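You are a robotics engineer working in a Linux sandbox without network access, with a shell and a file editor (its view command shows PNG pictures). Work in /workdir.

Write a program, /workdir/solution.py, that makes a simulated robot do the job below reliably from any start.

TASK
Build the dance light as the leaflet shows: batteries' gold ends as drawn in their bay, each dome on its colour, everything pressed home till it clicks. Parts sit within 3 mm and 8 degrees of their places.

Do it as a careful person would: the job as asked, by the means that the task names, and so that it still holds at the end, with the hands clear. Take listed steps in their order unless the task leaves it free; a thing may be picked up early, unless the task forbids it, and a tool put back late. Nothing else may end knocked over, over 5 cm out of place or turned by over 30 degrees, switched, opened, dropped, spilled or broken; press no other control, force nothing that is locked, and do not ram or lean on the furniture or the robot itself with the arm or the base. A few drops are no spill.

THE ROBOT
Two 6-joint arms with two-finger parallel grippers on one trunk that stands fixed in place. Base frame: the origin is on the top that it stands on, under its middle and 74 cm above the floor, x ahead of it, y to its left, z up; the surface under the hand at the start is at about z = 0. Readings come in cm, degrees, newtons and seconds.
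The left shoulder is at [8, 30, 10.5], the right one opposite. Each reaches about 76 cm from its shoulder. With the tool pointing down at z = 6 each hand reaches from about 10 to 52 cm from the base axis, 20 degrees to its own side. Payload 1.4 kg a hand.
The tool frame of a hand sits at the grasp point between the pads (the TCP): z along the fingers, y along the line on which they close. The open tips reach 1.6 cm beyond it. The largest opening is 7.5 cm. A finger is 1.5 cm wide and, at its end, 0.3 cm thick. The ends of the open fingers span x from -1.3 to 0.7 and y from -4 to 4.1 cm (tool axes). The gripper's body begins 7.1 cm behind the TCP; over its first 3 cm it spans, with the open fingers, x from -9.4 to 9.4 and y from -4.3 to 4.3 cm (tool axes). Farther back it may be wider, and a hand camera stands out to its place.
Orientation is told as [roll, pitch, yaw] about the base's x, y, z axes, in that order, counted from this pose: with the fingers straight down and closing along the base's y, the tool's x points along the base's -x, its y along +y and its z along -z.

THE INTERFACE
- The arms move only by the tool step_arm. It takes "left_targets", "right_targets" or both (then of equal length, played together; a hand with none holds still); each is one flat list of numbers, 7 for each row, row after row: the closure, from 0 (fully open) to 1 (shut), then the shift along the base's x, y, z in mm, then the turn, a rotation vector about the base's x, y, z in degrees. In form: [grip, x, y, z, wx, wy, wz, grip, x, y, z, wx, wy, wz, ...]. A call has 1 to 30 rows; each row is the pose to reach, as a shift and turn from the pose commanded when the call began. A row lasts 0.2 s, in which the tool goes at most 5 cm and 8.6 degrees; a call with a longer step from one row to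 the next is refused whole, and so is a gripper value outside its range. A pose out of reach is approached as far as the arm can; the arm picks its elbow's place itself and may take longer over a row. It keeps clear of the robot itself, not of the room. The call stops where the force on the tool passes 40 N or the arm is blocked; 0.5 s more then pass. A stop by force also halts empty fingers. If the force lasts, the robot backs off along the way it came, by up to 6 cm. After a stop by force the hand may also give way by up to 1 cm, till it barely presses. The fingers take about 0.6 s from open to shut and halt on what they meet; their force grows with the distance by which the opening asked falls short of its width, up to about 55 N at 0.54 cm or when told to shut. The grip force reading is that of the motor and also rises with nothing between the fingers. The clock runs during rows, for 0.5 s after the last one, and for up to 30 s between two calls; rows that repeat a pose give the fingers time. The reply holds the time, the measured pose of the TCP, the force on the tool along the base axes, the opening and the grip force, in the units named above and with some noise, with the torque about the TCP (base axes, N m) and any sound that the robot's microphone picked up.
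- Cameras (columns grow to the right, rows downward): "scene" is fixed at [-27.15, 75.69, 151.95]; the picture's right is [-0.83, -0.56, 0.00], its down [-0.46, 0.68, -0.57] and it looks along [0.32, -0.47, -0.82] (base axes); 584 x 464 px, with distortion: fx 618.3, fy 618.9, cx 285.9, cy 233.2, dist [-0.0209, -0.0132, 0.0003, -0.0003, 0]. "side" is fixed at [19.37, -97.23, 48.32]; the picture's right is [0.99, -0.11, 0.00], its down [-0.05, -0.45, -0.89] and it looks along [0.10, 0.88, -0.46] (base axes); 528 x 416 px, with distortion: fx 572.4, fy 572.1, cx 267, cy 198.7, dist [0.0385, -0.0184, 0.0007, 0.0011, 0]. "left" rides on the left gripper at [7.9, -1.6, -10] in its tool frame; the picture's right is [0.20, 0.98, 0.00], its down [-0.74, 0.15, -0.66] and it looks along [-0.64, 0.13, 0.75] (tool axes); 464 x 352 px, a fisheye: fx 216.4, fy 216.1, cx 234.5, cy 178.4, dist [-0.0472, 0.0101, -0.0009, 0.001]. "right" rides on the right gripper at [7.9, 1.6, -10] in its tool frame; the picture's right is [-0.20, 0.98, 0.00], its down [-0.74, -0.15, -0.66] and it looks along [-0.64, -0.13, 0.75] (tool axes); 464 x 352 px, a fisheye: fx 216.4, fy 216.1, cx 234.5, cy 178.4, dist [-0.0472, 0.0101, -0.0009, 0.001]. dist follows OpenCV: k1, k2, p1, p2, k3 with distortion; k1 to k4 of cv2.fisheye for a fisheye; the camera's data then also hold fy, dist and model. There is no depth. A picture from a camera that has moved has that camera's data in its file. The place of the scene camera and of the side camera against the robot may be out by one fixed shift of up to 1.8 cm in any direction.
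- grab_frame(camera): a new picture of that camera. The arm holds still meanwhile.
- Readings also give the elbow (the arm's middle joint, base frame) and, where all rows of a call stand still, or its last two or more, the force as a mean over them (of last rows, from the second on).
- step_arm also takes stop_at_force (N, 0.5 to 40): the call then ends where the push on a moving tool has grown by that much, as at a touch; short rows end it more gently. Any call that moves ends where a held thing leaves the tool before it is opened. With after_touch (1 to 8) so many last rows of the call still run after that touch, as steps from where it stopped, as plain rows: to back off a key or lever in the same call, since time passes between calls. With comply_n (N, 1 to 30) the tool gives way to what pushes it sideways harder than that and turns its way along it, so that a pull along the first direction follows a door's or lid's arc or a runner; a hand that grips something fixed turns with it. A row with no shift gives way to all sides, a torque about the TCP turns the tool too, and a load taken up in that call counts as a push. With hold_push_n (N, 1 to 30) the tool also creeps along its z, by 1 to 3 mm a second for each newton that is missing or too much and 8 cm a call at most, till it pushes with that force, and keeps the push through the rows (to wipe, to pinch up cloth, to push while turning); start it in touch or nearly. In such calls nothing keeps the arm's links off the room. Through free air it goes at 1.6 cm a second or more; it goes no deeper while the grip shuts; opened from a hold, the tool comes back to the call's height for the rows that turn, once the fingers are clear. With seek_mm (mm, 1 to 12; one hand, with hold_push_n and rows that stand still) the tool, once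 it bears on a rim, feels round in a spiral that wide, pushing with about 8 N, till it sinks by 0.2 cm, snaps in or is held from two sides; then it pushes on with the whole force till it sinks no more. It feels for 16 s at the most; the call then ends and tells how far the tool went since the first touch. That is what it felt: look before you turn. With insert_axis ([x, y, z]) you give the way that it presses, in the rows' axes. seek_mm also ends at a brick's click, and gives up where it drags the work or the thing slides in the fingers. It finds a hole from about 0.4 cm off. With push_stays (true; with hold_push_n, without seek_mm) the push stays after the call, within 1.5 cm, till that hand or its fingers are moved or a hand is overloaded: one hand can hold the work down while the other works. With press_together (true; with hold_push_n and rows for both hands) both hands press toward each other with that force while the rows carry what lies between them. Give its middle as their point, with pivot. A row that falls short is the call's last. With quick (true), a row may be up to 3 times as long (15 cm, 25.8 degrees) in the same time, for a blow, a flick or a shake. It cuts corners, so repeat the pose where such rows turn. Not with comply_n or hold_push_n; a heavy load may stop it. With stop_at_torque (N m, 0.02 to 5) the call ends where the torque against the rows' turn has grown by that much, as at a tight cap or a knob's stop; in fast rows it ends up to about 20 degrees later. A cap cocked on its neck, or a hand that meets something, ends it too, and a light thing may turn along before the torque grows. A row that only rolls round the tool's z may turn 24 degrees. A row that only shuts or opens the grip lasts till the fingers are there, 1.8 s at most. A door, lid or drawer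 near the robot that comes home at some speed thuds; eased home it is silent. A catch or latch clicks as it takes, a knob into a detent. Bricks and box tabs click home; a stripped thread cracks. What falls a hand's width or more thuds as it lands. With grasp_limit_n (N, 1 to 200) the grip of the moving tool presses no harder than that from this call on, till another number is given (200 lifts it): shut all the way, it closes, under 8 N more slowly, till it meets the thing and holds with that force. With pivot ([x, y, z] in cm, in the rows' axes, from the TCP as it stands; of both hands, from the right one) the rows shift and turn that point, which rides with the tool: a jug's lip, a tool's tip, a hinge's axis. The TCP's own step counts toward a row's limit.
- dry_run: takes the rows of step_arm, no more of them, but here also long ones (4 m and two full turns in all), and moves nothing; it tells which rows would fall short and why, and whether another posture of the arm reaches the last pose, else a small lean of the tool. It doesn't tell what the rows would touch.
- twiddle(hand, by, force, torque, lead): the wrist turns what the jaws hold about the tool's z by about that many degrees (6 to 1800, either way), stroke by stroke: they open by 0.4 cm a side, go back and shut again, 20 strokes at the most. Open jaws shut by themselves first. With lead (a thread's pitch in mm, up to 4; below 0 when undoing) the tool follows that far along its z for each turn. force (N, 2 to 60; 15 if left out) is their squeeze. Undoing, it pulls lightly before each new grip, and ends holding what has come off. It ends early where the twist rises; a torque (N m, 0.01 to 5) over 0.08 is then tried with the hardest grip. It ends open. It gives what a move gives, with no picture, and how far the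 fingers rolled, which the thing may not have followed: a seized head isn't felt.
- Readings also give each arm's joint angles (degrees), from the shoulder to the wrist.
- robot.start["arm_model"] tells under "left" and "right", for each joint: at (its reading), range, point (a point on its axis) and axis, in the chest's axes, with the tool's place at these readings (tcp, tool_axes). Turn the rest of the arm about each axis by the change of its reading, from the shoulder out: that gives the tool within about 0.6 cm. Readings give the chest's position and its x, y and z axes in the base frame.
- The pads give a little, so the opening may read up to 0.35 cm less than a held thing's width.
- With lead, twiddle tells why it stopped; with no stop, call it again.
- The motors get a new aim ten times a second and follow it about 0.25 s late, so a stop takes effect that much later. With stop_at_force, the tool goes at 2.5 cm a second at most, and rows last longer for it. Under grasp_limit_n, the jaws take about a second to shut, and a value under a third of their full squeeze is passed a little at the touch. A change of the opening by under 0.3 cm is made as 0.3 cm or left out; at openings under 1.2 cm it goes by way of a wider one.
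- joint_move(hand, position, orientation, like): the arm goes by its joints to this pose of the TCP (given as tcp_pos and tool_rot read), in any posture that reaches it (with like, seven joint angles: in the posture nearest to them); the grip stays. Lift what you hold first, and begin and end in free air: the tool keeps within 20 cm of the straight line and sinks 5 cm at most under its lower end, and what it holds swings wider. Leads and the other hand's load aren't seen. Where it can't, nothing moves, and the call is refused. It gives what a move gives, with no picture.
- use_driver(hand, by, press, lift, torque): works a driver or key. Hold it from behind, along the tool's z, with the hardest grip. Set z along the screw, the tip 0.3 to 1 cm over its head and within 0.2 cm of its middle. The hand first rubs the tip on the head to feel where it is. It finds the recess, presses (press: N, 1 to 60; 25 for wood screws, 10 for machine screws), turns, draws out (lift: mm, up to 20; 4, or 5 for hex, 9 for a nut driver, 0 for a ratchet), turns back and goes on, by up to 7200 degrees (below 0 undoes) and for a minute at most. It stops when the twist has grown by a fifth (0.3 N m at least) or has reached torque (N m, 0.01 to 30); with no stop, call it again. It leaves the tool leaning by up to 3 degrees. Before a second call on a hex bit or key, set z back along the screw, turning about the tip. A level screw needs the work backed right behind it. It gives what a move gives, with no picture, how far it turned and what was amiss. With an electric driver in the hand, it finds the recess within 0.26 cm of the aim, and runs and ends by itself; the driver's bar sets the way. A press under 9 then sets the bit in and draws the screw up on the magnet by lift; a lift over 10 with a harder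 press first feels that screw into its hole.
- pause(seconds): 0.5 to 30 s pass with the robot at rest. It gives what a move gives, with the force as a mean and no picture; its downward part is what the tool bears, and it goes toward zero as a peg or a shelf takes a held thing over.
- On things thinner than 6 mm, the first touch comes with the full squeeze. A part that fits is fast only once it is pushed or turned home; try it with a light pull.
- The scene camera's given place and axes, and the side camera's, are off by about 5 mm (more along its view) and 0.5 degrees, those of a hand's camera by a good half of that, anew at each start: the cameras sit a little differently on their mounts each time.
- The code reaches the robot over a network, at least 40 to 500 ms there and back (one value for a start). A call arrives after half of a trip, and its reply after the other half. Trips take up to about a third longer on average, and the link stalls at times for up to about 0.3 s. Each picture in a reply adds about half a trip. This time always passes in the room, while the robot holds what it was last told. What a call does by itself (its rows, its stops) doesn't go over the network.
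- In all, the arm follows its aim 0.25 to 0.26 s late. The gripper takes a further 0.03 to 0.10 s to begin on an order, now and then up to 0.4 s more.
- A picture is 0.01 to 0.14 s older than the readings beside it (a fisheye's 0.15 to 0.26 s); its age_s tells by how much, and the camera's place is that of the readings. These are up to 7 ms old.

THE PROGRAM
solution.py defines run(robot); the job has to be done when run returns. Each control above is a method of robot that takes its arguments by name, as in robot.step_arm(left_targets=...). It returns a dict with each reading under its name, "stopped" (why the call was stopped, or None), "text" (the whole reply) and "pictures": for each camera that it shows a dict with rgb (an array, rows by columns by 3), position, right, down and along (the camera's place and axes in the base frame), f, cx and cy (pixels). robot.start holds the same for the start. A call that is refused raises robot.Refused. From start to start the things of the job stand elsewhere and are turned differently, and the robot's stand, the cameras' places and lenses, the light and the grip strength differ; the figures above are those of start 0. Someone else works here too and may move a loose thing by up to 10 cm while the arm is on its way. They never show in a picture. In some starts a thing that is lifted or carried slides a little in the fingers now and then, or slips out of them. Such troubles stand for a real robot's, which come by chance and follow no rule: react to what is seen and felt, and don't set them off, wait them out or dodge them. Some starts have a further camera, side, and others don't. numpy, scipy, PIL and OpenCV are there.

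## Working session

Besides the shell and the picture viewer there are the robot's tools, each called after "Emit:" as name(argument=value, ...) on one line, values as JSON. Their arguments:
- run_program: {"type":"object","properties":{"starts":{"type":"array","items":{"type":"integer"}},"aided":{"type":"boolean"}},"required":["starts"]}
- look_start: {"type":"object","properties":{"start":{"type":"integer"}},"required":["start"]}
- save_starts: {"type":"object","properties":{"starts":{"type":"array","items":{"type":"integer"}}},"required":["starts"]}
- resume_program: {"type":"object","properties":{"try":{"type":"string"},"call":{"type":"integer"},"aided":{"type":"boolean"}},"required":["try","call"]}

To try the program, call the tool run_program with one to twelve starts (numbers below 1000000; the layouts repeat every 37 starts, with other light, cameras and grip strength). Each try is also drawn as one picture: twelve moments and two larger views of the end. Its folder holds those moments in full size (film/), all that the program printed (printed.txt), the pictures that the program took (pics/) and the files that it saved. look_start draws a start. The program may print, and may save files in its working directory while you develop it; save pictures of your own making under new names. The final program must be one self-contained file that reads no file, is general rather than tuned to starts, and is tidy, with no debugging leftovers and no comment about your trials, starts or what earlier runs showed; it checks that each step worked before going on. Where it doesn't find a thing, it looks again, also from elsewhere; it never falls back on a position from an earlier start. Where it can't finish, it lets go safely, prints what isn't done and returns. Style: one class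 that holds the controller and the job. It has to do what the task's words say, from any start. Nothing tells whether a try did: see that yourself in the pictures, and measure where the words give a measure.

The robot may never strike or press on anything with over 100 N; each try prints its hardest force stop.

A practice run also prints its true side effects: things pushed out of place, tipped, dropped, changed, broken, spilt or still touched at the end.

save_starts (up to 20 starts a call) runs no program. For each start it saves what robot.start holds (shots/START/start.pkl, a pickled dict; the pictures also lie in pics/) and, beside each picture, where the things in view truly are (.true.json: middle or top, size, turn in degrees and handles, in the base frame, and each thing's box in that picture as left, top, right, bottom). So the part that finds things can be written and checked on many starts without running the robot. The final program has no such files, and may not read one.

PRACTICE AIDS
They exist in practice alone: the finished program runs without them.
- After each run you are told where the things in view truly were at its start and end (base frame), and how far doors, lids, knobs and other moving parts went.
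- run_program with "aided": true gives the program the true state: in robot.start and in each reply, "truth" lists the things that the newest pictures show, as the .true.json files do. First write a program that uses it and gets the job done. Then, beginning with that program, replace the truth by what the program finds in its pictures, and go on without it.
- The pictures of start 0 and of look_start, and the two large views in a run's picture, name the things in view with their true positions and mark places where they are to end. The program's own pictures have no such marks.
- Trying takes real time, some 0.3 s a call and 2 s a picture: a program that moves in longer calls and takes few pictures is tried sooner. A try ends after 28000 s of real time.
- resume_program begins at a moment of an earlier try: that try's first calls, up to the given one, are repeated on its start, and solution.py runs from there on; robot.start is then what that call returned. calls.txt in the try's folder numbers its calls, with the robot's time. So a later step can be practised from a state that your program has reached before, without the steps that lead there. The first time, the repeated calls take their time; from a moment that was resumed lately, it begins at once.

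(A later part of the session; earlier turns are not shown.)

```bash
cd /workdir && cat src/a_geometry.py src/b_shapes.py
```

```text
"""Builds the dance light: batteries, cover, bulbs, domes, knob, spindle and mirror ball.

Lengths are in cm, angles in degrees, poses are 4 x 4 matrices in the robot's base frame.
The pose of a part has its z along the part's axis, pointing up once the part is built in.
"""
from functools import lru_cache
from types import SimpleNamespace as Record

import cv2
import numpy as np
from scipy.ndimage import gaussian_filter1d
from scipy.optimize import least_squares
from scipy.spatial.transform import Rotation

# ---------------------------------------------------------------- poses

X, Y, Z = np.eye(3)


def turn(axis, degrees):
    """Poses turned about the x (0), y (1) or z (2) axis."""
    angle = np.radians(degrees)
    pose = np.zeros(np.shape(angle) + (4, 4))
    i, j = (axis + 1) % 3, (axis + 2) % 3
    pose[..., axis, axis] = pose[..., 3, 3] = 1
    pose[..., i, i] = pose[..., j, j] = np.cos(angle)
    pose[..., j, i] = np.sin(angle)
    pose[..., i, j] = -np.sin(angle)
    return pose


def shift(*vector):
    """Poses shifted by an array of vectors, or by x, y and z."""
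    vector = np.asarray(vector[0], float) if len(vector) == 1 else np.stack(np.broadcast_arrays(*vector), -1)
    pose = np.tile(np.eye(4), vector.shape[:-1] + (1, 1))
    pose[..., :3, 3] = vector
    return pose


def twist(six):
    """The pose given by a shift and a rotation vector."""
    pose = shift(six[:3])
    pose[:3, :3] = cv2.Rodrigues(np.radians(np.asarray(six[3:6], float)))[0]
    return pose


def untwist(pose):
    """Shift and rotation vector of poses."""
    return np.concatenate([pose[..., :3, 3], Rotation.from_matrix(pose[..., :3, :3]).as_rotvec(degrees=True)], -1)


def invert(pose):
    result = np.zeros_like(pose)
    result[..., :3, :3] = np.swapaxes(pose[..., :3, :3], -1, -2)
    result[..., :3, 3] = -np.einsum('...ji,...j->...i', pose[..., :3, :3], pose[..., :3, 3])
    result[..., 3, 3] = 1
    return result


def apply(pose, points):
    """Points (n x 3) carried by a pose, or by each of several poses."""
    points = np.asarray(points, float)
    if pose.ndim == 2:
        return points @ pose[:3, :3].T + pose[:3, 3]
    return points @ np.swapaxes(pose[..., :3, :3], -1, -2) + pose[..., None, :3, 3]


def unit(vector):
    return vector / (np.linalg.norm(vector, axis=-1, keepdims=True) + 1e-12)


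def norm(vector):
    return np.linalg.norm(vector, axis=-1)


def angle_between(a, b):
    return np.degrees(np.arccos(np.clip((unit(a) * unit(b)).sum(-1), -1, 1)))


def heading(vector):
    return np.degrees(np.arctan2(vector[..., 1], vector[..., 0]))


def wrap(degrees):
    return (degrees + 180) % 360 - 180


def frame(origin, z, near_x=None):
    """The pose at origin with the given z axis, its x axis as near to near_x as may be."""
    z = unit(np.asarray(z, float))
    if near_x is None:
        near_x = X if abs(z[2]) > 0.7 else Z
    y = unit(np.cross(z, near_x))
    pose = shift(origin)
    pose[:3, :3] = np.c_[np.cross(y, z), y, z]
    return pose


def between(start, end, shares):
    """Poses on the straight way from start to end."""
    shares = np.asarray(shares, float)[:, None]
    poses = shift(start[:3, 3] + shares * (end[:3, 3] - start[:3, 3]))
    spin = Rotation.from_matrix(end[:3, :3] @ start[:3, :3].T).as_rotvec()
    poses[:, :3, :3] = Rotation.from_rotvec(shares * spin).as_matrix() @ start[:3, :3]
    return poses


def combinations(*values):
    return [grid.ravel() for grid in np.meshgrid(*values, indexing='ij')]


def circle(radius, height, count):
    angle = np.linspace(0, 2 * np.pi, count, endpoint=False)
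    return np.c_[radius * np.cos(angle), radius * np.sin(angle), np.full(count, height)]


# ---------------------------------------------------------------- the arms

LIMITS = np.array([[-148, 173], [-88, 118], [2, 175], [-88, 88], [2, 178], [-118, 118]], float)
UPPER_ARM, FOREARM, WRIST, TCP = 26.4, (24.5, 6.0), 7.4, (4.4, 16.63)
FRICTION = np.array([0.22, 0.55, 0.6, 0.5, 0.42, 0.4])  # how far a joint trails its command
BACKLASH = np.array([0.15, 0.035, 0.0, 0.0, 0.06, 0.04])  # how far a link trails its motor
STIFFNESS = np.array([80, 80, 80, 10, 10, 10])  # N m per radian
MOST_WIND_UP = 19
LINK_MASSES = (1.5, 1.0, 0.45, 0.35, 0.7)
PARKED = np.array([-15, -15, 70, 70, 90, 0], float)
DOWN = np.diag([-1.0, 1, -1, 1])


def links(side, q):
    """The frames of the six joints and of the tool; side is 1 for the left arm and -1 for the right."""
    q = np.asarray(q, float)
    frames = [shift(6, 30 * side, 10.5) @ turn(2, -side * q[..., 0])]
    for step in (shift(2, 0, 0) @ turn(1, q[..., 1]),
                 shift(0, 0, UPPER_ARM) @ turn(1, q[..., 2] - 90),
                 shift(FOREARM[0], 0, FOREARM[1]) @ turn(1, q[..., 3]),
                 shift(WRIST, 0, 0) @ turn(2, side * (q[..., 4] - 90)),
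                 turn(0, -side * q[..., 5]),
                 shift(TCP[1], 0, -TCP[0]) @ turn(1, 90)):
        frames.append(frames[-1] @ step)
    return frames


def joint_axes(side, frames):
    """Points on the joints' axes and their directions."""
    columns = ((2, -side), (1, 1), (1, 1), (1, 1), (2, side), (0, -side))
    return (np.stack([f[..., :3, 3] for f in frames[:6]], -2),
            np.stack([sign * f[..., :3, k] for f, (k, sign) in zip(frames, columns)], -2))


def solve_joints(side, tool):
    """Joint angles that bring the tool to the given poses; nan where the arm is too short."""
    wrist = (tool @ [-TCP[0], 0, -TCP[1], 1])[..., :3] - [6, 30 * side, 10.5]
    azimuth = heading(wrist)
    hand = turn(2, -azimuth) @ tool @ turn(1, -90)
    pitch = np.arctan2(-hand[..., 2, 0], hand[..., 0, 0])
    out = np.hypot(wrist[..., 0], wrist[..., 1]) - 2 - WRIST * np.cos(pitch)
    up = wrist[..., 2] + WRIST * np.sin(pitch)
    a, b, d = UPPER_ARM, np.hypot(*FOREARM), np.hypot(out, up)
    with np.errstate(invalid='ignore'):
        shoulder = np.degrees(np.arctan2(out, up) - np.arccos((a * a + d * d - b * b) / (2 * a * d)))
        elbow = 180 + np.degrees(np.arctan2(FOREARM[1], FOREARM[0]) - np.arccos((a * a + b * b - d * d) / (2 * a * b)))
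    return np.stack([-side * azimuth, shoulder, elbow, wrap(np.degrees(pitch) - shoulder - elbow + 90),
                     90 + side * np.degrees(np.arcsin(np.clip(hand[..., 1, 0], -1, 1))),
                     -side * np.degrees(np.arctan2(-hand[..., 1, 2], hand[..., 1, 1]))], -1)


def droop(side, q):
    """How far the arm's own weight turns each link beyond its motor."""
    frames = links(side, q)
    points, axes = joint_axes(side, frames)
    centres = [(points[..., k, :] + points[..., k + 1, :]) / 2 for k in (1, 2, 3)]
    centres += [points[..., 4, :], (frames[6] @ [-TCP[0], 0, -10, 1])[..., :3]]
    torque = np.zeros(np.shape(q))
    for k, (centre, mass) in enumerate(zip(centres, LINK_MASSES)):
        moment = (np.cross((centre[..., None, :] - points) / 100, -9.81 * mass * Z) * axes).sum(-1)
        torque[..., :k + 2] += moment[..., :k + 2]
    return 0.07 * torque + np.array([0, 0, 0, 0.12, 0.15, 0]) * np.tanh(torque / 0.1)


def wind_up(side, q, point, force):
    """How far the joints' commands have to lie beyond a posture for the hand to bear down on a point."""
    pivots, axes = joint_axes(side, links(side, q))
    return np.degrees(np.cross(axes, (point - pivots) / 100) @ (-force * Z) / STIFFNESS)


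def joint_margin(q):
    """How far postures are from the joints' ends and from the stretched elbow; -99 if out of reach."""
    low, high = LIMITS.T + [[0, 0, 18, 0, 12, 0], [0, 0, -3, 0, -12, 0]]
    return np.nan_to_num(np.minimum(q - low, high - q).min(-1), nan=-99)


# ---------------------------------------------------------------- cameras

def project(view, points):
    """Pixels of points given in the base frame."""
    local = (np.asarray(points) - view.pose[:3, 3]) @ view.pose[:3, :3]
    radius = np.hypot(local[..., 0], local[..., 1]) + 1e-12
    angle = np.arctan2(radius, local[..., 2])
    scale = angle * np.polyval(view.lens, angle * angle) / radius
    return local[..., :2] * scale[..., None] * view.focal + view.centre


def rays(view, pixels):
    """Unit rays of pixels, in the base frame."""
    plane = (np.asarray(pixels, float) - view.centre) / view.focal
    radius = norm(plane) + 1e-12
    angle = radius
    for _ in range(6):
        angle = radius / np.polyval(view.lens, angle * angle)
    local = np.concatenate([plane * (np.sin(angle) / radius)[..., None], np.cos(angle)[..., None]], -1)
    return local @ view.pose[:3, :3].T


def on_level(view, pixels, height):
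    """Where the pixels' rays meet a level plane."""
    ray = rays(view, pixels)
    return view.pose[:3, 3] + ray * ((height - view.pose[2, 3]) / np.minimum(ray[..., 2], -1e-3))[..., None]


def sample(image, pixels):
    """The image's values at pixels that need not be whole."""
    pixels = np.asarray(pixels, np.float32)
    grid = pixels.reshape(-1, pixels.shape[-2] if pixels.ndim > 2 else 1, 2)
    values = cv2.remap(image, grid, None, cv2.INTER_LINEAR, borderMode=cv2.BORDER_CONSTANT)
    return values.reshape(pixels.shape[:-1] + image.shape[2:])


def moved(view, pose):
    """The same picture with its camera put at another pose."""
    return Record(**{**vars(view), 'pose': pose})
# ---------------------------------------------------------------- shapes

def box(pose, half, corner=0.0, padding=0.0):
    """A solid block; with rounded upright corners it can be a cylinder, and with padding all round a ball."""
    return Record(pose=pose, half=np.asarray(half, float), corner=corner, padding=padding)


def cylinder(pose, radius, bottom, top):
    return box(pose @ shift(0, 0, (bottom + top) / 2), (radius, radius, (top - bottom) / 2), radius)


def distance(solid, points):
    """How far points lie outside a solid."""
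    local = np.abs((points - solid.pose[:3, 3]) @ solid.pose[:3, :3]) - solid.half
    x, y, z = local[..., 0] + solid.corner, local[..., 1] + solid.corner, local[..., 2]
    flat = np.hypot(np.maximum(x, 0), np.maximum(y, 0)) + np.minimum(np.maximum(x, y), 0) - solid.corner
    return np.hypot(np.maximum(flat, 0), np.maximum(z, 0)) + np.minimum(np.maximum(flat, z), 0) - solid.padding


def clearance(points, radii, solids, enough=3.0):
    """For each body, made of balls (bodies x balls x 3), the gap to the table and the solids."""
    gap = np.minimum((points[..., 2] - radii).min(-1), enough)
    flat, sizes = points.reshape(-1, 3), np.broadcast_to(radii, points.shape[:-1]).ravel()
    low, high = flat.T - sizes - enough, flat.T + sizes + enough
    for solid in solids:
        reach = np.abs(solid.pose[:3, :3]) @ solid.half + solid.padding
        near = np.arange(len(flat))
        for k in (2, 1, 0):
            near = near[(low[k, near] < solid.pose[k, 3] + reach[k]) & (high[k, near] > solid.pose[k, 3] - reach[k])]
        np.minimum.at(gap, near // points.shape[-2], distance(solid, flat[near]) - sizes[near])
    return gap


def hidden(view, points, solids, margin=0.12):
    """Which points have a solid between them and the camera."""
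    ray = unit(view.pose[:3, 3] - points)
    steps = points[:, None] + ray[:, None] * np.r_[0.3:3:0.3, 3:12:0.6][:, None]
    result = np.zeros(len(points), bool)
    for solid in solids:
        result |= distance(solid, steps).min(1) < margin
    return result


# The outline of a finger in the tool's axes: z, its two edges in x, and its thickness.
FINGER = np.array([[1.6, -0.45, 0.45, 0.3], [0.0, -1.4, 0.65, 0.7], [-2.2, -3.1, 0.75, 1.25], [-4.3, -5.0, 0.8, 2.0],
                   [-5.8, -7.4, 0.8, 2.7], [-7.0, -9.6, 0.8, 3.3]])
FINGER_TIP, PAD, OPENING = 1.6, 1.5, 7.5
UPPER_ARM_SOLID = box(shift(0, 0, 13), (3.5, 4, 16))
ROBOT_FEET = [cylinder(shift(6, 30, 0), 5, 0, 14), cylinder(shift(6, -30, 0), 5, 0, 14), cylinder(shift(-1, 0, 0), 7, 0, 40)]


def finger_points(width, sign):
    points = []
    for z in (1.6, 1.1, 0.5, -0.2, -1.0, -2.0, -3.1, -4.3, -5.7, -7.0):
        low, high, thickness = (np.interp(-z, -FINGER[:, 0], FINGER[:, k]) for k in (1, 2, 3))
        for x in np.linspace(low, high, 2 + int((high - low) / 1.8)):
            points += [(x, sign * width / 2, z), (x, sign * (width / 2 + thickness), z)]
    return np.array(points)


def hand_balls(side, width):
    """The gripper and its camera as balls (x, y, z, radius) in the tool's axes."""
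    fingers = np.vstack([finger_points(width, 1), finger_points(width, -1)])
    fingers[:, 0] = np.where(fingers[:, 2] > 0.4, np.copysign(np.maximum(abs(fingers[:, 0]), PAD / 2), fingers[:, 0]), fingers[:, 0])
    rack = [(x, y, -8.7, 1.6) for x in (-8.2, -5.5, -2.8, -0.3) for y in (-3.1, 0, 3.1)]
    motor = [(-TCP[0], 0, z, 3.1) for z in (-12, -15, -18, -21)]
    camera = [(8.4, -1.7 * side, -10.5, 2.1), (5, -1.0 * side, -11.7, 1.2), (2, -0.5 * side, -11.7, 1.2)]
    return np.vstack([np.c_[fingers, np.zeros(len(fingers))], rack, motor, camera])


def arm_balls(side, q):
    """The forearm and the wrist as balls: their middles for each posture, and their radii."""
    frames = links(side, q)
    forearm = apply(frames[2], [(x, 0, FOREARM[1]) for x in (4, 9, 14, 19, FOREARM[0])])
    wrist = apply(frames[4], [(0, 0, 0), (0, 0, 3.5), (0, 0, 7)])
    return np.concatenate([forearm, wrist], -2), np.full(8, 3.5)


# ---------------------------------------------------------------- the kit

HUES = {'red': (345, 8), 'orange': (12, 32), 'yellow': (38, 62), 'green': (105, 152), 'blue': (205, 240),
        'purple': (262, 300)}
TOP, HUB, DISC_RADIUS = 4.0, np.array([2.8, 0, 4.0]), 1.9
SOCKETS = HUB + circle(5.2, 0, 6)
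SHAFT, BAY = np.array([10.3, -5.6, TOP]), np.array([-8.15, 0, 0.8])
BATTERY_SEATS = (2.53, -2.53)
MAT = 0.8
KIT_SIZE = np.array([12, 7.5, TOP])


def kit_solids(kit):
    """The bare base, with its open bay."""
    walls = [((3.35, 0), (8.65, 7.5)), ((-11.55, 0), (0.45, 7.5)), ((-8.2, 6.45), (3, 1.05)), ((-8.2, -6.45), (3, 1.05))]
    solids = [box(kit @ shift(*middle, TOP / 2), (*half, TOP / 2)) for middle, half in walls]
    solids += [cylinder(kit @ shift(socket), 1.08, 0, 0.6) for socket in SOCKETS]
    return solids + [cylinder(kit @ shift(HUB), 1.15, 0, 1.2), cylinder(kit @ shift(SHAFT), 0.3, 0, 1.0)]


def arc(radius, middle, tall, first, last, count):
    angle = np.radians(np.linspace(first, last, count))
    return list(zip(radius * np.cos(angle), middle + tall * np.sin(angle)))


# What is known of each kind of part:
#   pieces  the profiles (radius, height) of its convex pieces
#   blocks  the cylinders (radius, bottom, top) that enclose it
#   coat    how it looks at some heights; None stands for its own colour
#   least   how well it has to fit the pictures to count as found
#   middle  the height of its middle, width its thickness there, stands its own height when upright in its holder
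#   grips   where to hold it: width, heights, how far the fingertips pass the axis, and the hand's least and most lean
#   nose    the height of the end that has to find the hole
#   clear   how high over its seat it is clear of the base, rim how high it stays if it misses its hole
#   catch   how far off it still finds its hole
DEPTHS = (0.3, 0.45, 0.7)
KINDS = {
    'battery': Record(pieces=[[(1.3, -2.5), (1.3, 2.2)], [(0.35, 2.2), (0.35, 2.5)]], blocks=[(1.3, -2.5, 2.5)],
                      coat=[('gold', 1.2), ('gold', 1.7), ('grey', -0.4), ('grey', -1.6)], least=0.35,
                      middle=0.0, width=2.6, stands=2.5, grips=[(2.6, (0,), DEPTHS, 60, 120)],
                      nose=0, clear=3.2, rim=1.2, catch=0.25),
    'cover': Record(coat=[('grey', 0.3)], least=0.42, middle=0.3, width=1.2, stands=0,
                    grips=[(1.2, (1.1,), DEPTHS, 0, 40)], nose=0, clear=0.4, rim=0.4, catch=0.2),
    'bulb': Record(pieces=[[(0.7, 0)] + arc(0.7, 1.2, 0.7, 0, 90, 6), [(0.27, -0.6), (0.27, 0)]],
                   blocks=[(0.3, -0.6, 0), (0.7, 0, 1.8)], coat=[('white', 0.35), ('white', 0.9), ('white', 1.4)], least=0.35,
                   middle=0.9, width=1.4, stands=0.75, grips=[(1.4, (0.85, 1.05), DEPTHS, 0, 110)],
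                   nose=-0.6, clear=0.65, rim=0.5, catch=0.12),
    'dome': Record(pieces=[[(1.4, 0)] + arc(1.4, 2.1, 1.3, 0, 90, 7)], blocks=[(1.4, 0, 2.7), (1.05, 2.7, 3.4)],
                   coat=[(None, 0.8), (None, 1.7), (None, 2.6)], least=0.45,
                   middle=1.6, width=2.8, stands=0, grips=[(2.8, (1.6,), DEPTHS, 0, 110)],
                   nose=0, clear=2.6, rim=0.6, catch=0.14),
    'knob': Record(pieces=[[(1.0, 0), (1.0, 1.8)]], blocks=[(1.0, 0, 1.8)], coat=[('white', 0.6), ('white', 1.3)], least=0.5,
                   middle=0.9, width=2.0, stands=0, grips=[(2.0, (1.1,), DEPTHS, 0, 110)],
                   nose=0, clear=1.0, rim=0.95, catch=0.12),
    'spindle': Record(pieces=[[(0.6, 0.3), (0.6, 5.1)], [(0.9, 0), (0.9, 0.3)], [(0.38, 5.1), (0.38, 6.35)],
                              [(0.38, -1.2), (0.38, 0)]], blocks=[(0.9, 0, 0.3), (0.6, -1.2, 6.35)], coat=[], least=0.28,
                      middle=2.6, width=1.2, stands=1.2, grips=[(1.2, (2.0, 3.0), DEPTHS, 0, 110)],
                      nose=-1.2, clear=1.2, rim=1.2, catch=0.1),
    'ball': Record(pieces=[arc(3.97, 0, 3.97, -90, 90, 19), [(0.95, 3.8), (0.95, 5.78)], [(0.95, 5.78)]],
                   blocks=[(1.0, -4.1, 5.8)], coat=[], least=0.28,
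                   middle=0.0, width=7.9, stands=4.47, grips=[(1.95, (5.0, 5.25), DEPTHS, 0, 105)],
                   nose=-4.1, clear=1.3, rim=1.2, catch=0.1),
}
PLATE, FIN = np.array([3.2, 5.7, 0.15]), np.array([0.5, 1.8, 0.75])


def part_solids(kind, pose):
    if kind == 'cover':
        return [box(pose @ shift(0, 0, PLATE[2]), PLATE), box(pose @ shift(0, 0, 2 * PLATE[2] + FIN[2]), FIN)]
    globe = [box(pose, (0, 0, 0), 0, KINDS[kind].width / 2)] * (kind == 'ball')
    return globe + [cylinder(pose, *block) for block in KINDS[kind].blocks]


@lru_cache(None)
def pieces(kind, count=28):
    """Points on each convex piece of a part, in its own axes."""
    if kind == 'cover':
        corners = np.stack(combinations(*[(-1, 1)] * 3), 1)
        return [(corners + Z)[corners[:, 2] > 0] * PLATE, (corners + Z) * FIN + 2 * PLATE * Z]
    return [np.vstack([circle(*point, count) for point in profile]) for profile in KINDS[kind].pieces]


def skin(kind, count):
    """Points all over a part, in its own axes."""
    if kind == 'cover':
        return np.stack(combinations(PLATE[0] * np.linspace(-1, 1, 3), PLATE[1] * np.linspace(-1, 1, 5), [0]), 1)
    return np.vstack(pieces(kind, count))


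@lru_cache(None)
def grips(kind):
    """The ways to hold a part: for each width the tool's poses in the part's axes, and their merit."""
    found = []
    for width, heights, depths, least, most in KINDS[kind].grips:
        leans = np.arange(-120, 121, 5 if kind in ('bulb', 'dome') else 10)
        lean, depth, height = combinations(leans[(abs(leans) >= least) & (abs(leans) <= most)], depths, heights)
        holds = shift(0, 0, height) @ turn(1, lean) @ DOWN @ shift(0, 0, depth - FINGER_TIP)
        merit = 6 * (depth - 0.3) - 3 * (height - heights[0]) * (kind != 'spindle')
        if kind == 'ball':
            room = norm(apply(holds, hand_balls(1, width)[:, :3])).min(1) - KINDS[kind].width / 2
            merit += 12 * np.minimum(room - 0.25, 0) - 99 * (room < -0.1)
        found.append(Record(width=width, holds=turn(2, 90 * (kind == 'cover')) @ holds, merit=merit, heights=height))
    return found


def resting_poses(kind, step, tips=(0,)):
    """The ways in which a part stands and lies on a level plane, with its middle over the origin, or is tipped there."""
    if kind == 'cover':
        return turn(2, np.arange(0, 180, step / 2))
    tilt, height = {'ball': (121, 3.95), 'spindle': (93.5, 0.75)}.get(kind, (90, KINDS[kind].width / 2))
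    yaw, tip = combinations(np.arange(0, 360, step), tips)
    lying = turn(2, yaw) @ shift(0, 0, height + abs(tip) / 150) @ turn(1, tilt + tip) @ shift(0, 0, -KINDS[kind].middle)
    return np.concatenate([[shift(0, 0, KINDS[kind].stands)], lying])


def spins(kind, step=12):
    """The turns about its axis that leave a part as it was."""
    return turn(2, np.arange(0, 360, 180 if kind == 'cover' else step))


def middle_of(kind, pose):
    return apply(pose, KINDS[kind].middle * Z)


def nearest_twin(kind, pose, other):
    """The pose, turned about its axis as far as the part allows, to be most like the other."""
    if kind == 'cover':
        return max(pose @ spins(kind), key=lambda twin: twin[:3, 0] @ other[:3, 0])
    return frame(pose[:3, 3], pose[:3, 2], other[:3, 0])
```

```bash
cd /workdir && cat src/k_control.py
```

```text
# ---------------------------------------------------------------- the controller and the job

HOVER = 2.5  # how high over a part the hand begins to move straight
GRASP_GAP, RELEASE_GAP = 1.4, 0.7  # how much wider than a part the fingers are opened
GRIP_FORCE = 45
RELAY_COST = 2.5  # how much better a way home by way of the table has to be than the direct one
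ATTEMPTS = 8
WANTED = {'battery': 2, 'bulb': 6}
# Till the room has been seen, the hands stay high and no farther ahead than they are at the start.
UNSEEN_ROOM = Record(solids=[box(shift(63, 0, 15), (15, 70, 15)), box(shift(30, 0, 4), (25, 70, 5))])


def leaflet():
    """The stages of the job in their order, each with its steps; how the batteries lie is left to be seen."""
    def stage(kind, seats, colours=(None,) * 6):
        return [Record(kind=kind, colour=colour, seat=seat, attempts=0, done=False) for seat, colour in zip(seats, colours)]
    return [stage('battery', [None, None]), stage('cover', [shift(BAY[0], 0, 3.6)]), stage('bulb', shift(SOCKETS + 0.65 * Z)),
            stage('dome', shift(SOCKETS), HUES), stage('knob', [shift(SHAFT)]), stage('spindle', [shift(HUB + 1.2 * Z)]),
            stage('ball', [shift(HUB + 10.3 * Z)])]


class Setback(Exception):
    """A step did not work out and has to be begun again."""


class NoWay(Setback):
    """The arm cannot get to where it is wanted."""


class DanceLight:

    def __init__(self, robot):
        self.robot = robot
        self.arms = [Record(name=name, side=side, errors=slice(first, first + 17), grip=0.0, held=None,
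                            play=FRICTION.copy(), slack=np.zeros(6), motors=None)
                     for name, side, first in (('left', 1, 0), ('right', -1, 17))]
        self.clicked = False
        self.read(robot.start)
        for arm in self.arms:
            arm.command = arm.motors.copy()
            picture = robot.start['pictures'].get(arm.name) or self.grab(arm.name)
            arm.seat = invert(links(arm.side, arm.motors)[6]) @ camera_pose(picture)
        self.state = np.zeros(37)  # the errors of both arms, then x, y and yaw of the base
        self.state[34] = 30
        self.covariance = np.diag(np.r_[ARM_SPREAD, ARM_SPREAD, 5, 5, 20] ** 2)
        self.room, self.wood, self.parts = UNSEEN_ROOM, [], []
        self.mistakes = []  # the parts that a closer look did not bear out
        self.stages, self.surveys = leaflet(), 0
        self.random = np.random.default_rng(0)

    # ---- readings

    def read(self, reply):
        self.reply = reply
        heard = reply.get('heard') or ''
        if 'snap' in heard or 'pop' in heard:
            self.clicked = heard.rfind('snap') > heard.rfind('pop')
        for arm in self.arms:
            pose = shift(reply[arm.name + '_tcp_pos'])
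            pose[:3, :3] = Rotation.from_euler('xyz', reply[arm.name + '_tool_rot'], degrees=True).as_matrix()
            motors = solve_joints(arm.side, pose @ DOWN)
            told = np.delete(reply[arm.name + '_joint angles'], 2)
            if not np.all(np.abs(motors - told) < 0.5):
                motors = told
            if arm.motors is not None:
                arm.slack = np.clip(arm.slack + motors - arm.motors, -BACKLASH, BACKLASH)
            arm.motors, arm.q = motors, motors - arm.slack
            arm.width = reply[arm.name + '_gripper_width']
            arm.force = np.array(reply[arm.name + '_ft_force'])

    def grab(self, camera):
        return self.robot.grab_frame(camera=camera)['pictures'][camera]

    def other(self, arm):
        return self.arms[arm is self.arms[0]]

    def tool(self, arm, q=None):
        return true_tool(arm.side, self.state[arm.errors], arm.q if q is None else q)

    def postures(self, arm, tool):
        return readings_for(arm.side, self.state[arm.errors], tool)

    def camera_seat(self, arm):
        return arm.seat @ twist(self.state[arm.errors][11:])

    @property
    def kit(self):
        return kit_pose(self.state[34:])

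    def look(self, arm):
        """A picture from the hand's camera, with the hand itself marked as hiding the room."""
        view = make_view(self.grab(arm.name))
        view.tool = self.tool(arm)
        view.pose = view.tool @ self.camera_seat(arm)
        arm.lens = mask_hand(view, arm.width)
        return arm.lens

    # ---- moving

    def send(self, arm, commands, **options):
        """Plays joint commands as rows of the tool's pose; False if the arm was stopped."""
        poses = links(arm.side, np.vstack([arm.command, commands]))[6]
        rows = np.c_[np.full(len(commands), arm.grip), 10 * (poses[1:, :3, 3] - poses[0, :3, 3]),
                     untwist(poses[1:] @ invert(poses[0]))[:, 3:]]
        self.read(self.robot.step_arm(**{arm.name + '_targets': rows.ravel().tolist()}, **options))
        arm.command = arm.motors.copy() if self.reply['stopped'] else commands[-1]
        return not self.reply['stopped']

    def drive(self, arm, corners, pace=4.5, **options):
        """Plays joint commands along straight stretches, no more than pace cm a row."""
        fine = np.vstack([arm.command, corners])
        fine = np.vstack([np.linspace(a, b, 2 + int(np.abs(b - a).max()))[1:] for a, b in zip(fine, fine[1:])])
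        poses = links(arm.side, np.vstack([arm.command, fine]))[6]
        effort = np.cumsum(np.maximum(norm(np.diff(poses[:, :3, 3], axis=0)) / pace,
                                      norm(untwist(poses[1:] @ invert(poses[:-1]))[:, 3:]) / 8.2) + 1e-6)
        marks = np.linspace(0, effort[-1], 2 + int(effort[-1]))[1:]
        commands = np.stack([np.interp(marks, np.r_[0, effort], np.r_[a, b]) for a, b in zip(arm.command, fine.T)], 1)
        return all(self.send(arm, commands[first:first + 30], **options) for first in range(0, len(commands), 30))

    def lead(self, arm, path):
        """Commands that run ahead of a path of postures by what friction and backlash hold the joints back."""
        commands, at, ahead, play = [], arm.q, arm.command - arm.q, arm.play + BACKLASH
        for q in path:
            moving, way = np.abs(q - at) > 0.03, np.sign(q - at)
            needed = play * np.interp(np.abs(q - at), (0.1, 0.8), (0.7, 1))
            ahead = np.where(moving, way * np.clip(way * ahead, needed, play + 0.3), np.clip(ahead, -play - 0.3, play + 0.3))
            at = np.where(moving, q, at)
            commands.append(at + ahead)
        return np.array(commands)

    def follow(self, arm, path, pace=4.5):
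        if not self.drive(arm, self.lead(arm, path), pace):
            raise Setback('the %s arm was stopped on its way' % arm.name)

    def solids(self, arm, ignore=None):
        """All that the arm has to keep clear of."""
        solids = self.room.solids + self.wood + kit_solids(self.kit) + ROBOT_FEET
        for part in self.parts:
            if part is not arm.held and part is not ignore:
                solids = solids + part_solids(part.kind, self.place_of(part))
        other = self.other(arm)
        frames = links(other.side, PARKED)
        return solids + [box(frames[6] @ shift(0, 0, -10), (10.5, 7, 12)), box(frames[2] @ shift(14, 0, 4), (18, 4, 6)),
                         box(frames[1] @ shift(0, 0, 13), (4, 5, 17))]

    def gap(self, arm, q, width=None, ignore=None, load=True):
        """How far the arm, with what it holds, is from everything else at each posture."""
        balls = hand_balls(arm.side, arm.width if width is None else width)
        if load and arm.held:
            rim = apply(arm.held.grasp, skin(arm.held.kind, 8))
            balls = np.vstack([balls, np.c_[rim, np.zeros(len(rim))]])
        hand = apply(self.tool(arm, q), balls[:, :3])
        folded = (distance(UPPER_ARM_SOLID, apply(invert(links(arm.side, q)[1]), hand)) - balls[:, 3]).min(1)
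        points, radii = arm_balls(arm.side, q + self.state[arm.errors][:6])
        return np.minimum(folded, clearance(np.concatenate([hand, points], 1), np.r_[balls[:, 3], radii],
                                            self.solids(arm, ignore)))

    def route(self, arm, goal):
        """The corners of a way to a posture that keeps clear of everything."""
        def is_clear(a, b):
            path = np.linspace(a, b, 3 + int(np.abs(b - a).max() / 2))
            away = np.abs(path[:, None] - [arm.q, goal]).max(2)
            return np.all(self.gap(arm, path) > np.minimum((ends - 0.25 + 0.06 * away).min(1), 2.0))

        def ways_out(q):
            tool = self.tool(arm, q)
            lifted = [shift(0, 0, rise) @ tool @ shift(0, 0, -back) for rise, back in ((4, 0), (2, 5), (10, 0), (6, 9))]
            folded = [q + share * (PARKED - q) * [0, 1, 1, 0, 0, 0] for share in (0.3, 0.6, 1)]
            return [[q]] + [[q, via] for via in list(self.postures(arm, np.array(lifted))) + folded
                            if joint_margin(via) > 0 and is_clear(q, via)]

        def length(way):
            return (20 + np.abs(np.diff(way, axis=0)).max(1)).sum()
        ends = self.gap(arm, np.array([arm.q, goal]))
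        if is_clear(arm.q, goal):
            return [goal]
        trees = ways_out(arm.q), ways_out(goal)
        pairs = [(first, last) for first in trees[0] for last in trees[1]]
        for _ in range(300):
            for first, last in sorted(pairs, key=lambda pair: length(pair[0] + pair[1][::-1])):
                if is_clear(first[-1], last[-1]):
                    way, corners = first + last[::-1], []
                    while len(way) > 1:
                        way = way[next((k for k in range(len(way) - 1, 1, -1) if is_clear(way[0], way[k])), 1):]
                        corners.append(way[0])
                    return corners
            target = self.random.uniform([-70, -40, 40, -30, 40, -110], [90, 50, 140, 85, 140, 110])
            nearest = [min(tree, key=lambda way: norm(way[-1] - target)) for tree in trees]
            steps = [way[-1] + (target - way[-1]) * min(1, 35 / norm(target - way[-1])) for way in nearest]
            pairs = []
            for k, (way, step) in enumerate(zip(nearest, steps)):
                if is_clear(way[-1], step):
                    trees[k].append(way + [step])
                    pair = [trees[k][-1], min(trees[1 - k], key=lambda other: norm(other[-1] - step))]
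                    pairs.append(pair[::1 - 2 * k])
        raise NoWay('no clear way for the %s arm' % arm.name)

    def travel(self, arm, goal):
        other = self.other(arm)
        if goal is not PARKED and np.abs(other.q - PARKED).max() > 5:
            self.park(other)
        for corner in self.route(arm, goal):
            self.follow(arm, [corner], 3.0 if arm.held else 4.5)

    def park(self, arm):
        """Takes the arm out of the way; the move by joints there makes sure of what the arm is commanded."""
        self.travel(arm, PARKED)
        tool = links(arm.side, PARKED)[6]
        self.read(self.robot.joint_move(hand=arm.name, position=tool[:3, 3].tolist(), like=np.insert(PARKED, 2, 0).tolist(),
                                        orientation=Rotation.from_matrix((tool @ DOWN)[:3, :3]).as_euler('xyz', True).tolist()))
        arm.command = PARKED.copy()

    def line(self, arm, tool):
        """The postures that lead the tool along a straight line."""
        start = self.tool(arm)
        count = 2 + int(norm(tool[:3, 3] - start[:3, 3]))
        path = self.postures(arm, between(start, tool, np.linspace(0, 1, count)[1:]))
        if np.isnan(path).any():
            raise Setback('out of reach')
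        return np.clip(path, *LIMITS.T)

    def glide(self, arm, tool, pace=1.0):
        self.follow(arm, self.line(arm, tool), pace)

    def settle(self, arm, tool, point, tolerance, most):
        """Nudges the joints till a point in the tool's axes rests where it would at the pose."""
        for _ in range(most):
            if norm((apply(self.tool(arm), point) - apply(tool, point)) / tolerance) < 1:
                break
            self.glide(arm, tool, 0.15)

    def press(self, arm, tool, point, force, way=()):
        """Aims the tool at a pose and winds the soft joints up so far that it bears down on the point with the force."""
        q = self.line(arm, tool)[-1]
        wound = wind_up(arm.side, q, point, force)
        wound *= min(1, MOST_WIND_UP / (np.abs(wound).max() + 1e-9))
        last = q + np.clip(10 * wound, -1, 1) * (arm.play + BACKLASH) + wound
        self.drive(arm, list(self.lead(arm, way)) + [last], 0.2 + force / 25 if force else 0.8)

    def set_grip(self, arm, width, **options):
        arm.grip = float(np.clip(1 - width / OPENING, 0, 1))
        self.send(arm, np.tile(arm.command, (2, 1)), **options)

    # ---- looking

    def viewpoints(self, arm, target, reach, steepest=35, count=1500, gap=2.5):
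        """Postures from which the camera sees the target clear of the fingers, at most so far from straight down."""
        random = self.random
        slant, azimuth = steepest * np.sqrt(random.uniform(0, 1, count)), random.uniform(-180, 180, count)
        sight = turn(2, azimuth) @ turn(1, 180 - slant) @ turn(2, random.uniform(-180, 180, count))
        tools = (shift(target) @ sight @ shift(0, 0, -reach) @ turn(1, random.uniform(10, 24, count))
                 @ shift(-arm.seat[:3, 3]))
        q = self.postures(arm, tools)
        q = q[joint_margin(q) > 5][:250]
        return q[self.gap(arm, q) > gap] if len(q) else q

    def survey(self, arm, spots, reach=32, most=8):
        """Takes pictures till each of the spots on the table has been seen twice from near and above."""
        targets = spots[self.random.integers(0, len(spots), 30)]
        choices = np.vstack([self.viewpoints(arm, target, reach, 40, 60) for target in targets])
        cameras = self.tool(arm, choices) @ self.camera_seat(arm)
        away = cameras[:, None, :3, 3] - spots
        worth = np.clip(2.2 - norm(away) / reach, 0, 1) * np.clip((60 - angle_between(away, Z)) / 25, 0, 1)
        worth *= is_free(arm.lens, project(moved(arm.lens, np.eye(4)), apply(invert(cameras), spots)))
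        wanted, chosen = np.full(len(spots), 1.8), []
        while len(choices) and len(chosen) < most:
            gain = np.minimum(worth, wanted).dot(wanted)
            if gain.max() < 0.04 * len(spots):
                break
            chosen.append(choices[gain.argmax()])
            wanted = np.maximum(wanted - worth[gain.argmax()], 0)
            worth[norm(cameras[:, :3, 3] - cameras[gain.argmax(), :3, 3]) < 0.3 * reach] = 0
        return list(self.tour(arm, chosen))

    def tour(self, arm, postures):
        """Yields a picture from each of the postures that the arm can get to."""
        while postures:
            postures.sort(key=lambda q: np.abs(q - arm.q).max())
            try:
                self.travel(arm, postures.pop(0))
            except NoWay:
                continue
            yield self.look(arm)

    def sight_kit(self, arm, view):
        """Learns from a picture of the base where it stands and how the arm is truly built.

        Gives the pose that the base has for this arm in this posture, or None if the picture does not show it.
        """
        domed = [part.colour for part in self.parts if part.kind == 'dome' and part.built]
        solids = kit_solids(np.eye(4))[4:]
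        solids += [solid for part in self.parts if part.built for solid in part_solids(part.kind, part.seat)]
        if arm.held:
            solids += part_solids(arm.held.kind, invert(self.kit) @ view.tool @ arm.held.grasp)
        kit, matches = find_kit(view, domed)
        if kit is not None:
            fit = fit_discs(view, align_to_spots(view, kit, matches, domed), solids)
        else:
            kit, fit = self.kit, fit_discs(view, invert(self.kit) @ view.pose, solids)
        if not fit:
            return None
        camera, spread = fit

        def misfit(state):
            errors = state[arm.errors]
            expected = invert(kit_pose(state[34:])) @ true_tool(arm.side, errors, arm.q) @ arm.seat @ twist(errors[11:])
            return untwist(shift(-HUB) @ expected @ invert(camera) @ shift(HUB))
        noise = spread + np.diag(ARM_NOISE ** 2)
        slope, miss = jacobian(misfit, self.state), misfit(self.state)
        if miss @ np.linalg.solve(slope @ self.covariance @ slope.T + noise, miss) > 40 or self.covariance[36, 36] > 99:
            self.forget_kit(5, 20)
            self.state[34:] = *apply(kit, HUB)[:2], heading(kit[:3, 0])
        state = self.state
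        for _ in range(3):
            slope = jacobian(misfit, state)
            gain = self.covariance @ slope.T @ np.linalg.inv(slope @ self.covariance @ slope.T + noise)
            state = self.state - gain @ (misfit(state) + slope @ (self.state - state))
        self.state, self.covariance = state, self.covariance - gain @ slope @ self.covariance
        self.note('kit', arm.name, miss, misfit(state), state[34:], np.sqrt(np.diag(spread)))
        leeway = np.diag((3 * ARM_NOISE) ** 2)
        return self.kit @ about_hub(leeway @ np.linalg.solve(leeway + spread, misfit(state)))

    def forget_kit(self, shifted, turned):
        """Allows for the base having been moved by about so much."""
        self.covariance[34:, 34:] += np.diag([shifted, shifted, turned]) ** 2

    def find_base(self, arm):
        """Looks for the base from above, first where it is thought to be and then round about."""
        hub = apply(self.kit, HUB)
        for target in np.vstack([hub, hub, hub + circle(12, 0, 5), [(25, y, TOP) for y in (0, 25, -25)]]):
            choices = self.viewpoints(arm, target, 26 if arm.held is None else 30)
            if len(choices):
                self.travel(arm, choices[np.abs(choices - arm.q).max(1).argmin()])
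                if self.sight_kit(arm, self.look(arm)) is not None:
                    return
        raise Setback('the base is not to be seen')

    def calibrate(self, arm):
        """Looks at the base from postures that differ as much as may be."""
        self.find_base(arm)
        hub = apply(self.kit, HUB)
        choices = np.vstack([self.viewpoints(arm, hub, reach, 50) for reach in (15, 20, 25)])
        chosen = [arm.q]
        for _ in range(7):
            apart = norm((choices[:, None] - chosen) * [1, 1, 1, 1, 1, 0.7]).min(1)
            chosen.append(choices[apart.argmax()])
        for view in self.tour(arm, chosen[1:]):
            self.sight_kit(arm, view)

    def take_stock(self):
        """Looks over the whole table to learn what stands where; every other time from nearer by."""
        self.surveys += 1
        reach = 32 if self.surveys % 2 else 27
        spots = np.stack(combinations(np.arange(10, 70, 3.0), np.arange(-63, 64, 3.0), [0]), 1)
        if self.room is not UNSEEN_ROOM:
            spots = spots[at_cells(self.room.open, spots) > 0.5]
        views = []
        for arm in self.arms:
            far = norm(spots[:, :2] - [6, 30 * arm.side])
            views += self.survey(arm, spots[(spots[:, 1] * arm.side > -3) & (far > 7) & (far < 63)], reach, int(8200 / reach ** 2))
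            self.find_base(arm)
        self.park(arm)
        for view in views:
            blank_out(view, apply(self.kit, KIT_SIZE * np.stack(combinations((-1, 0, 1), (-1, 0, 1), (0, 1)), 1)), 1)
        if self.room is UNSEEN_ROOM:
            self.room = map_room(views) or UNSEEN_ROOM
            if self.room is UNSEEN_ROOM:
                raise Setback('the mats and the leaflet are not to be seen')
        found = find_parts(views, self.room, room_round([box(self.kit, KIT_SIZE)], 1) > 0)
        self.parts = [part for part in self.parts if part.built]
        for part in sorted(found, key=self.doubt):
            if len(self.like(part)) < WANTED.get(part.kind, 1):
                self.parts.append(part)
        self.wood = find_wood(views, self.room, [part for part in self.parts if not part.built])
        self.note('stock', [(part.kind, part.colour, round(part.fit, 2), middle_of(part.kind, part.pose)) for part in self.parts if not part.built])

    def like(self, sort):
        """The known parts of the same kind and colour."""
        return [part for part in self.parts if (part.kind, part.colour) == (sort.kind, sort.colour)]

    def doubt(self, part):
        """Low for a part that fits the pictures well and is not where one was wrongly seen before."""
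        return 0.2 * sum(other.kind == part.kind and norm((other.pose - part.pose)[:3, 3]) < 2 for other in self.mistakes) - part.fit

    def note(self, *what):
        pass
```

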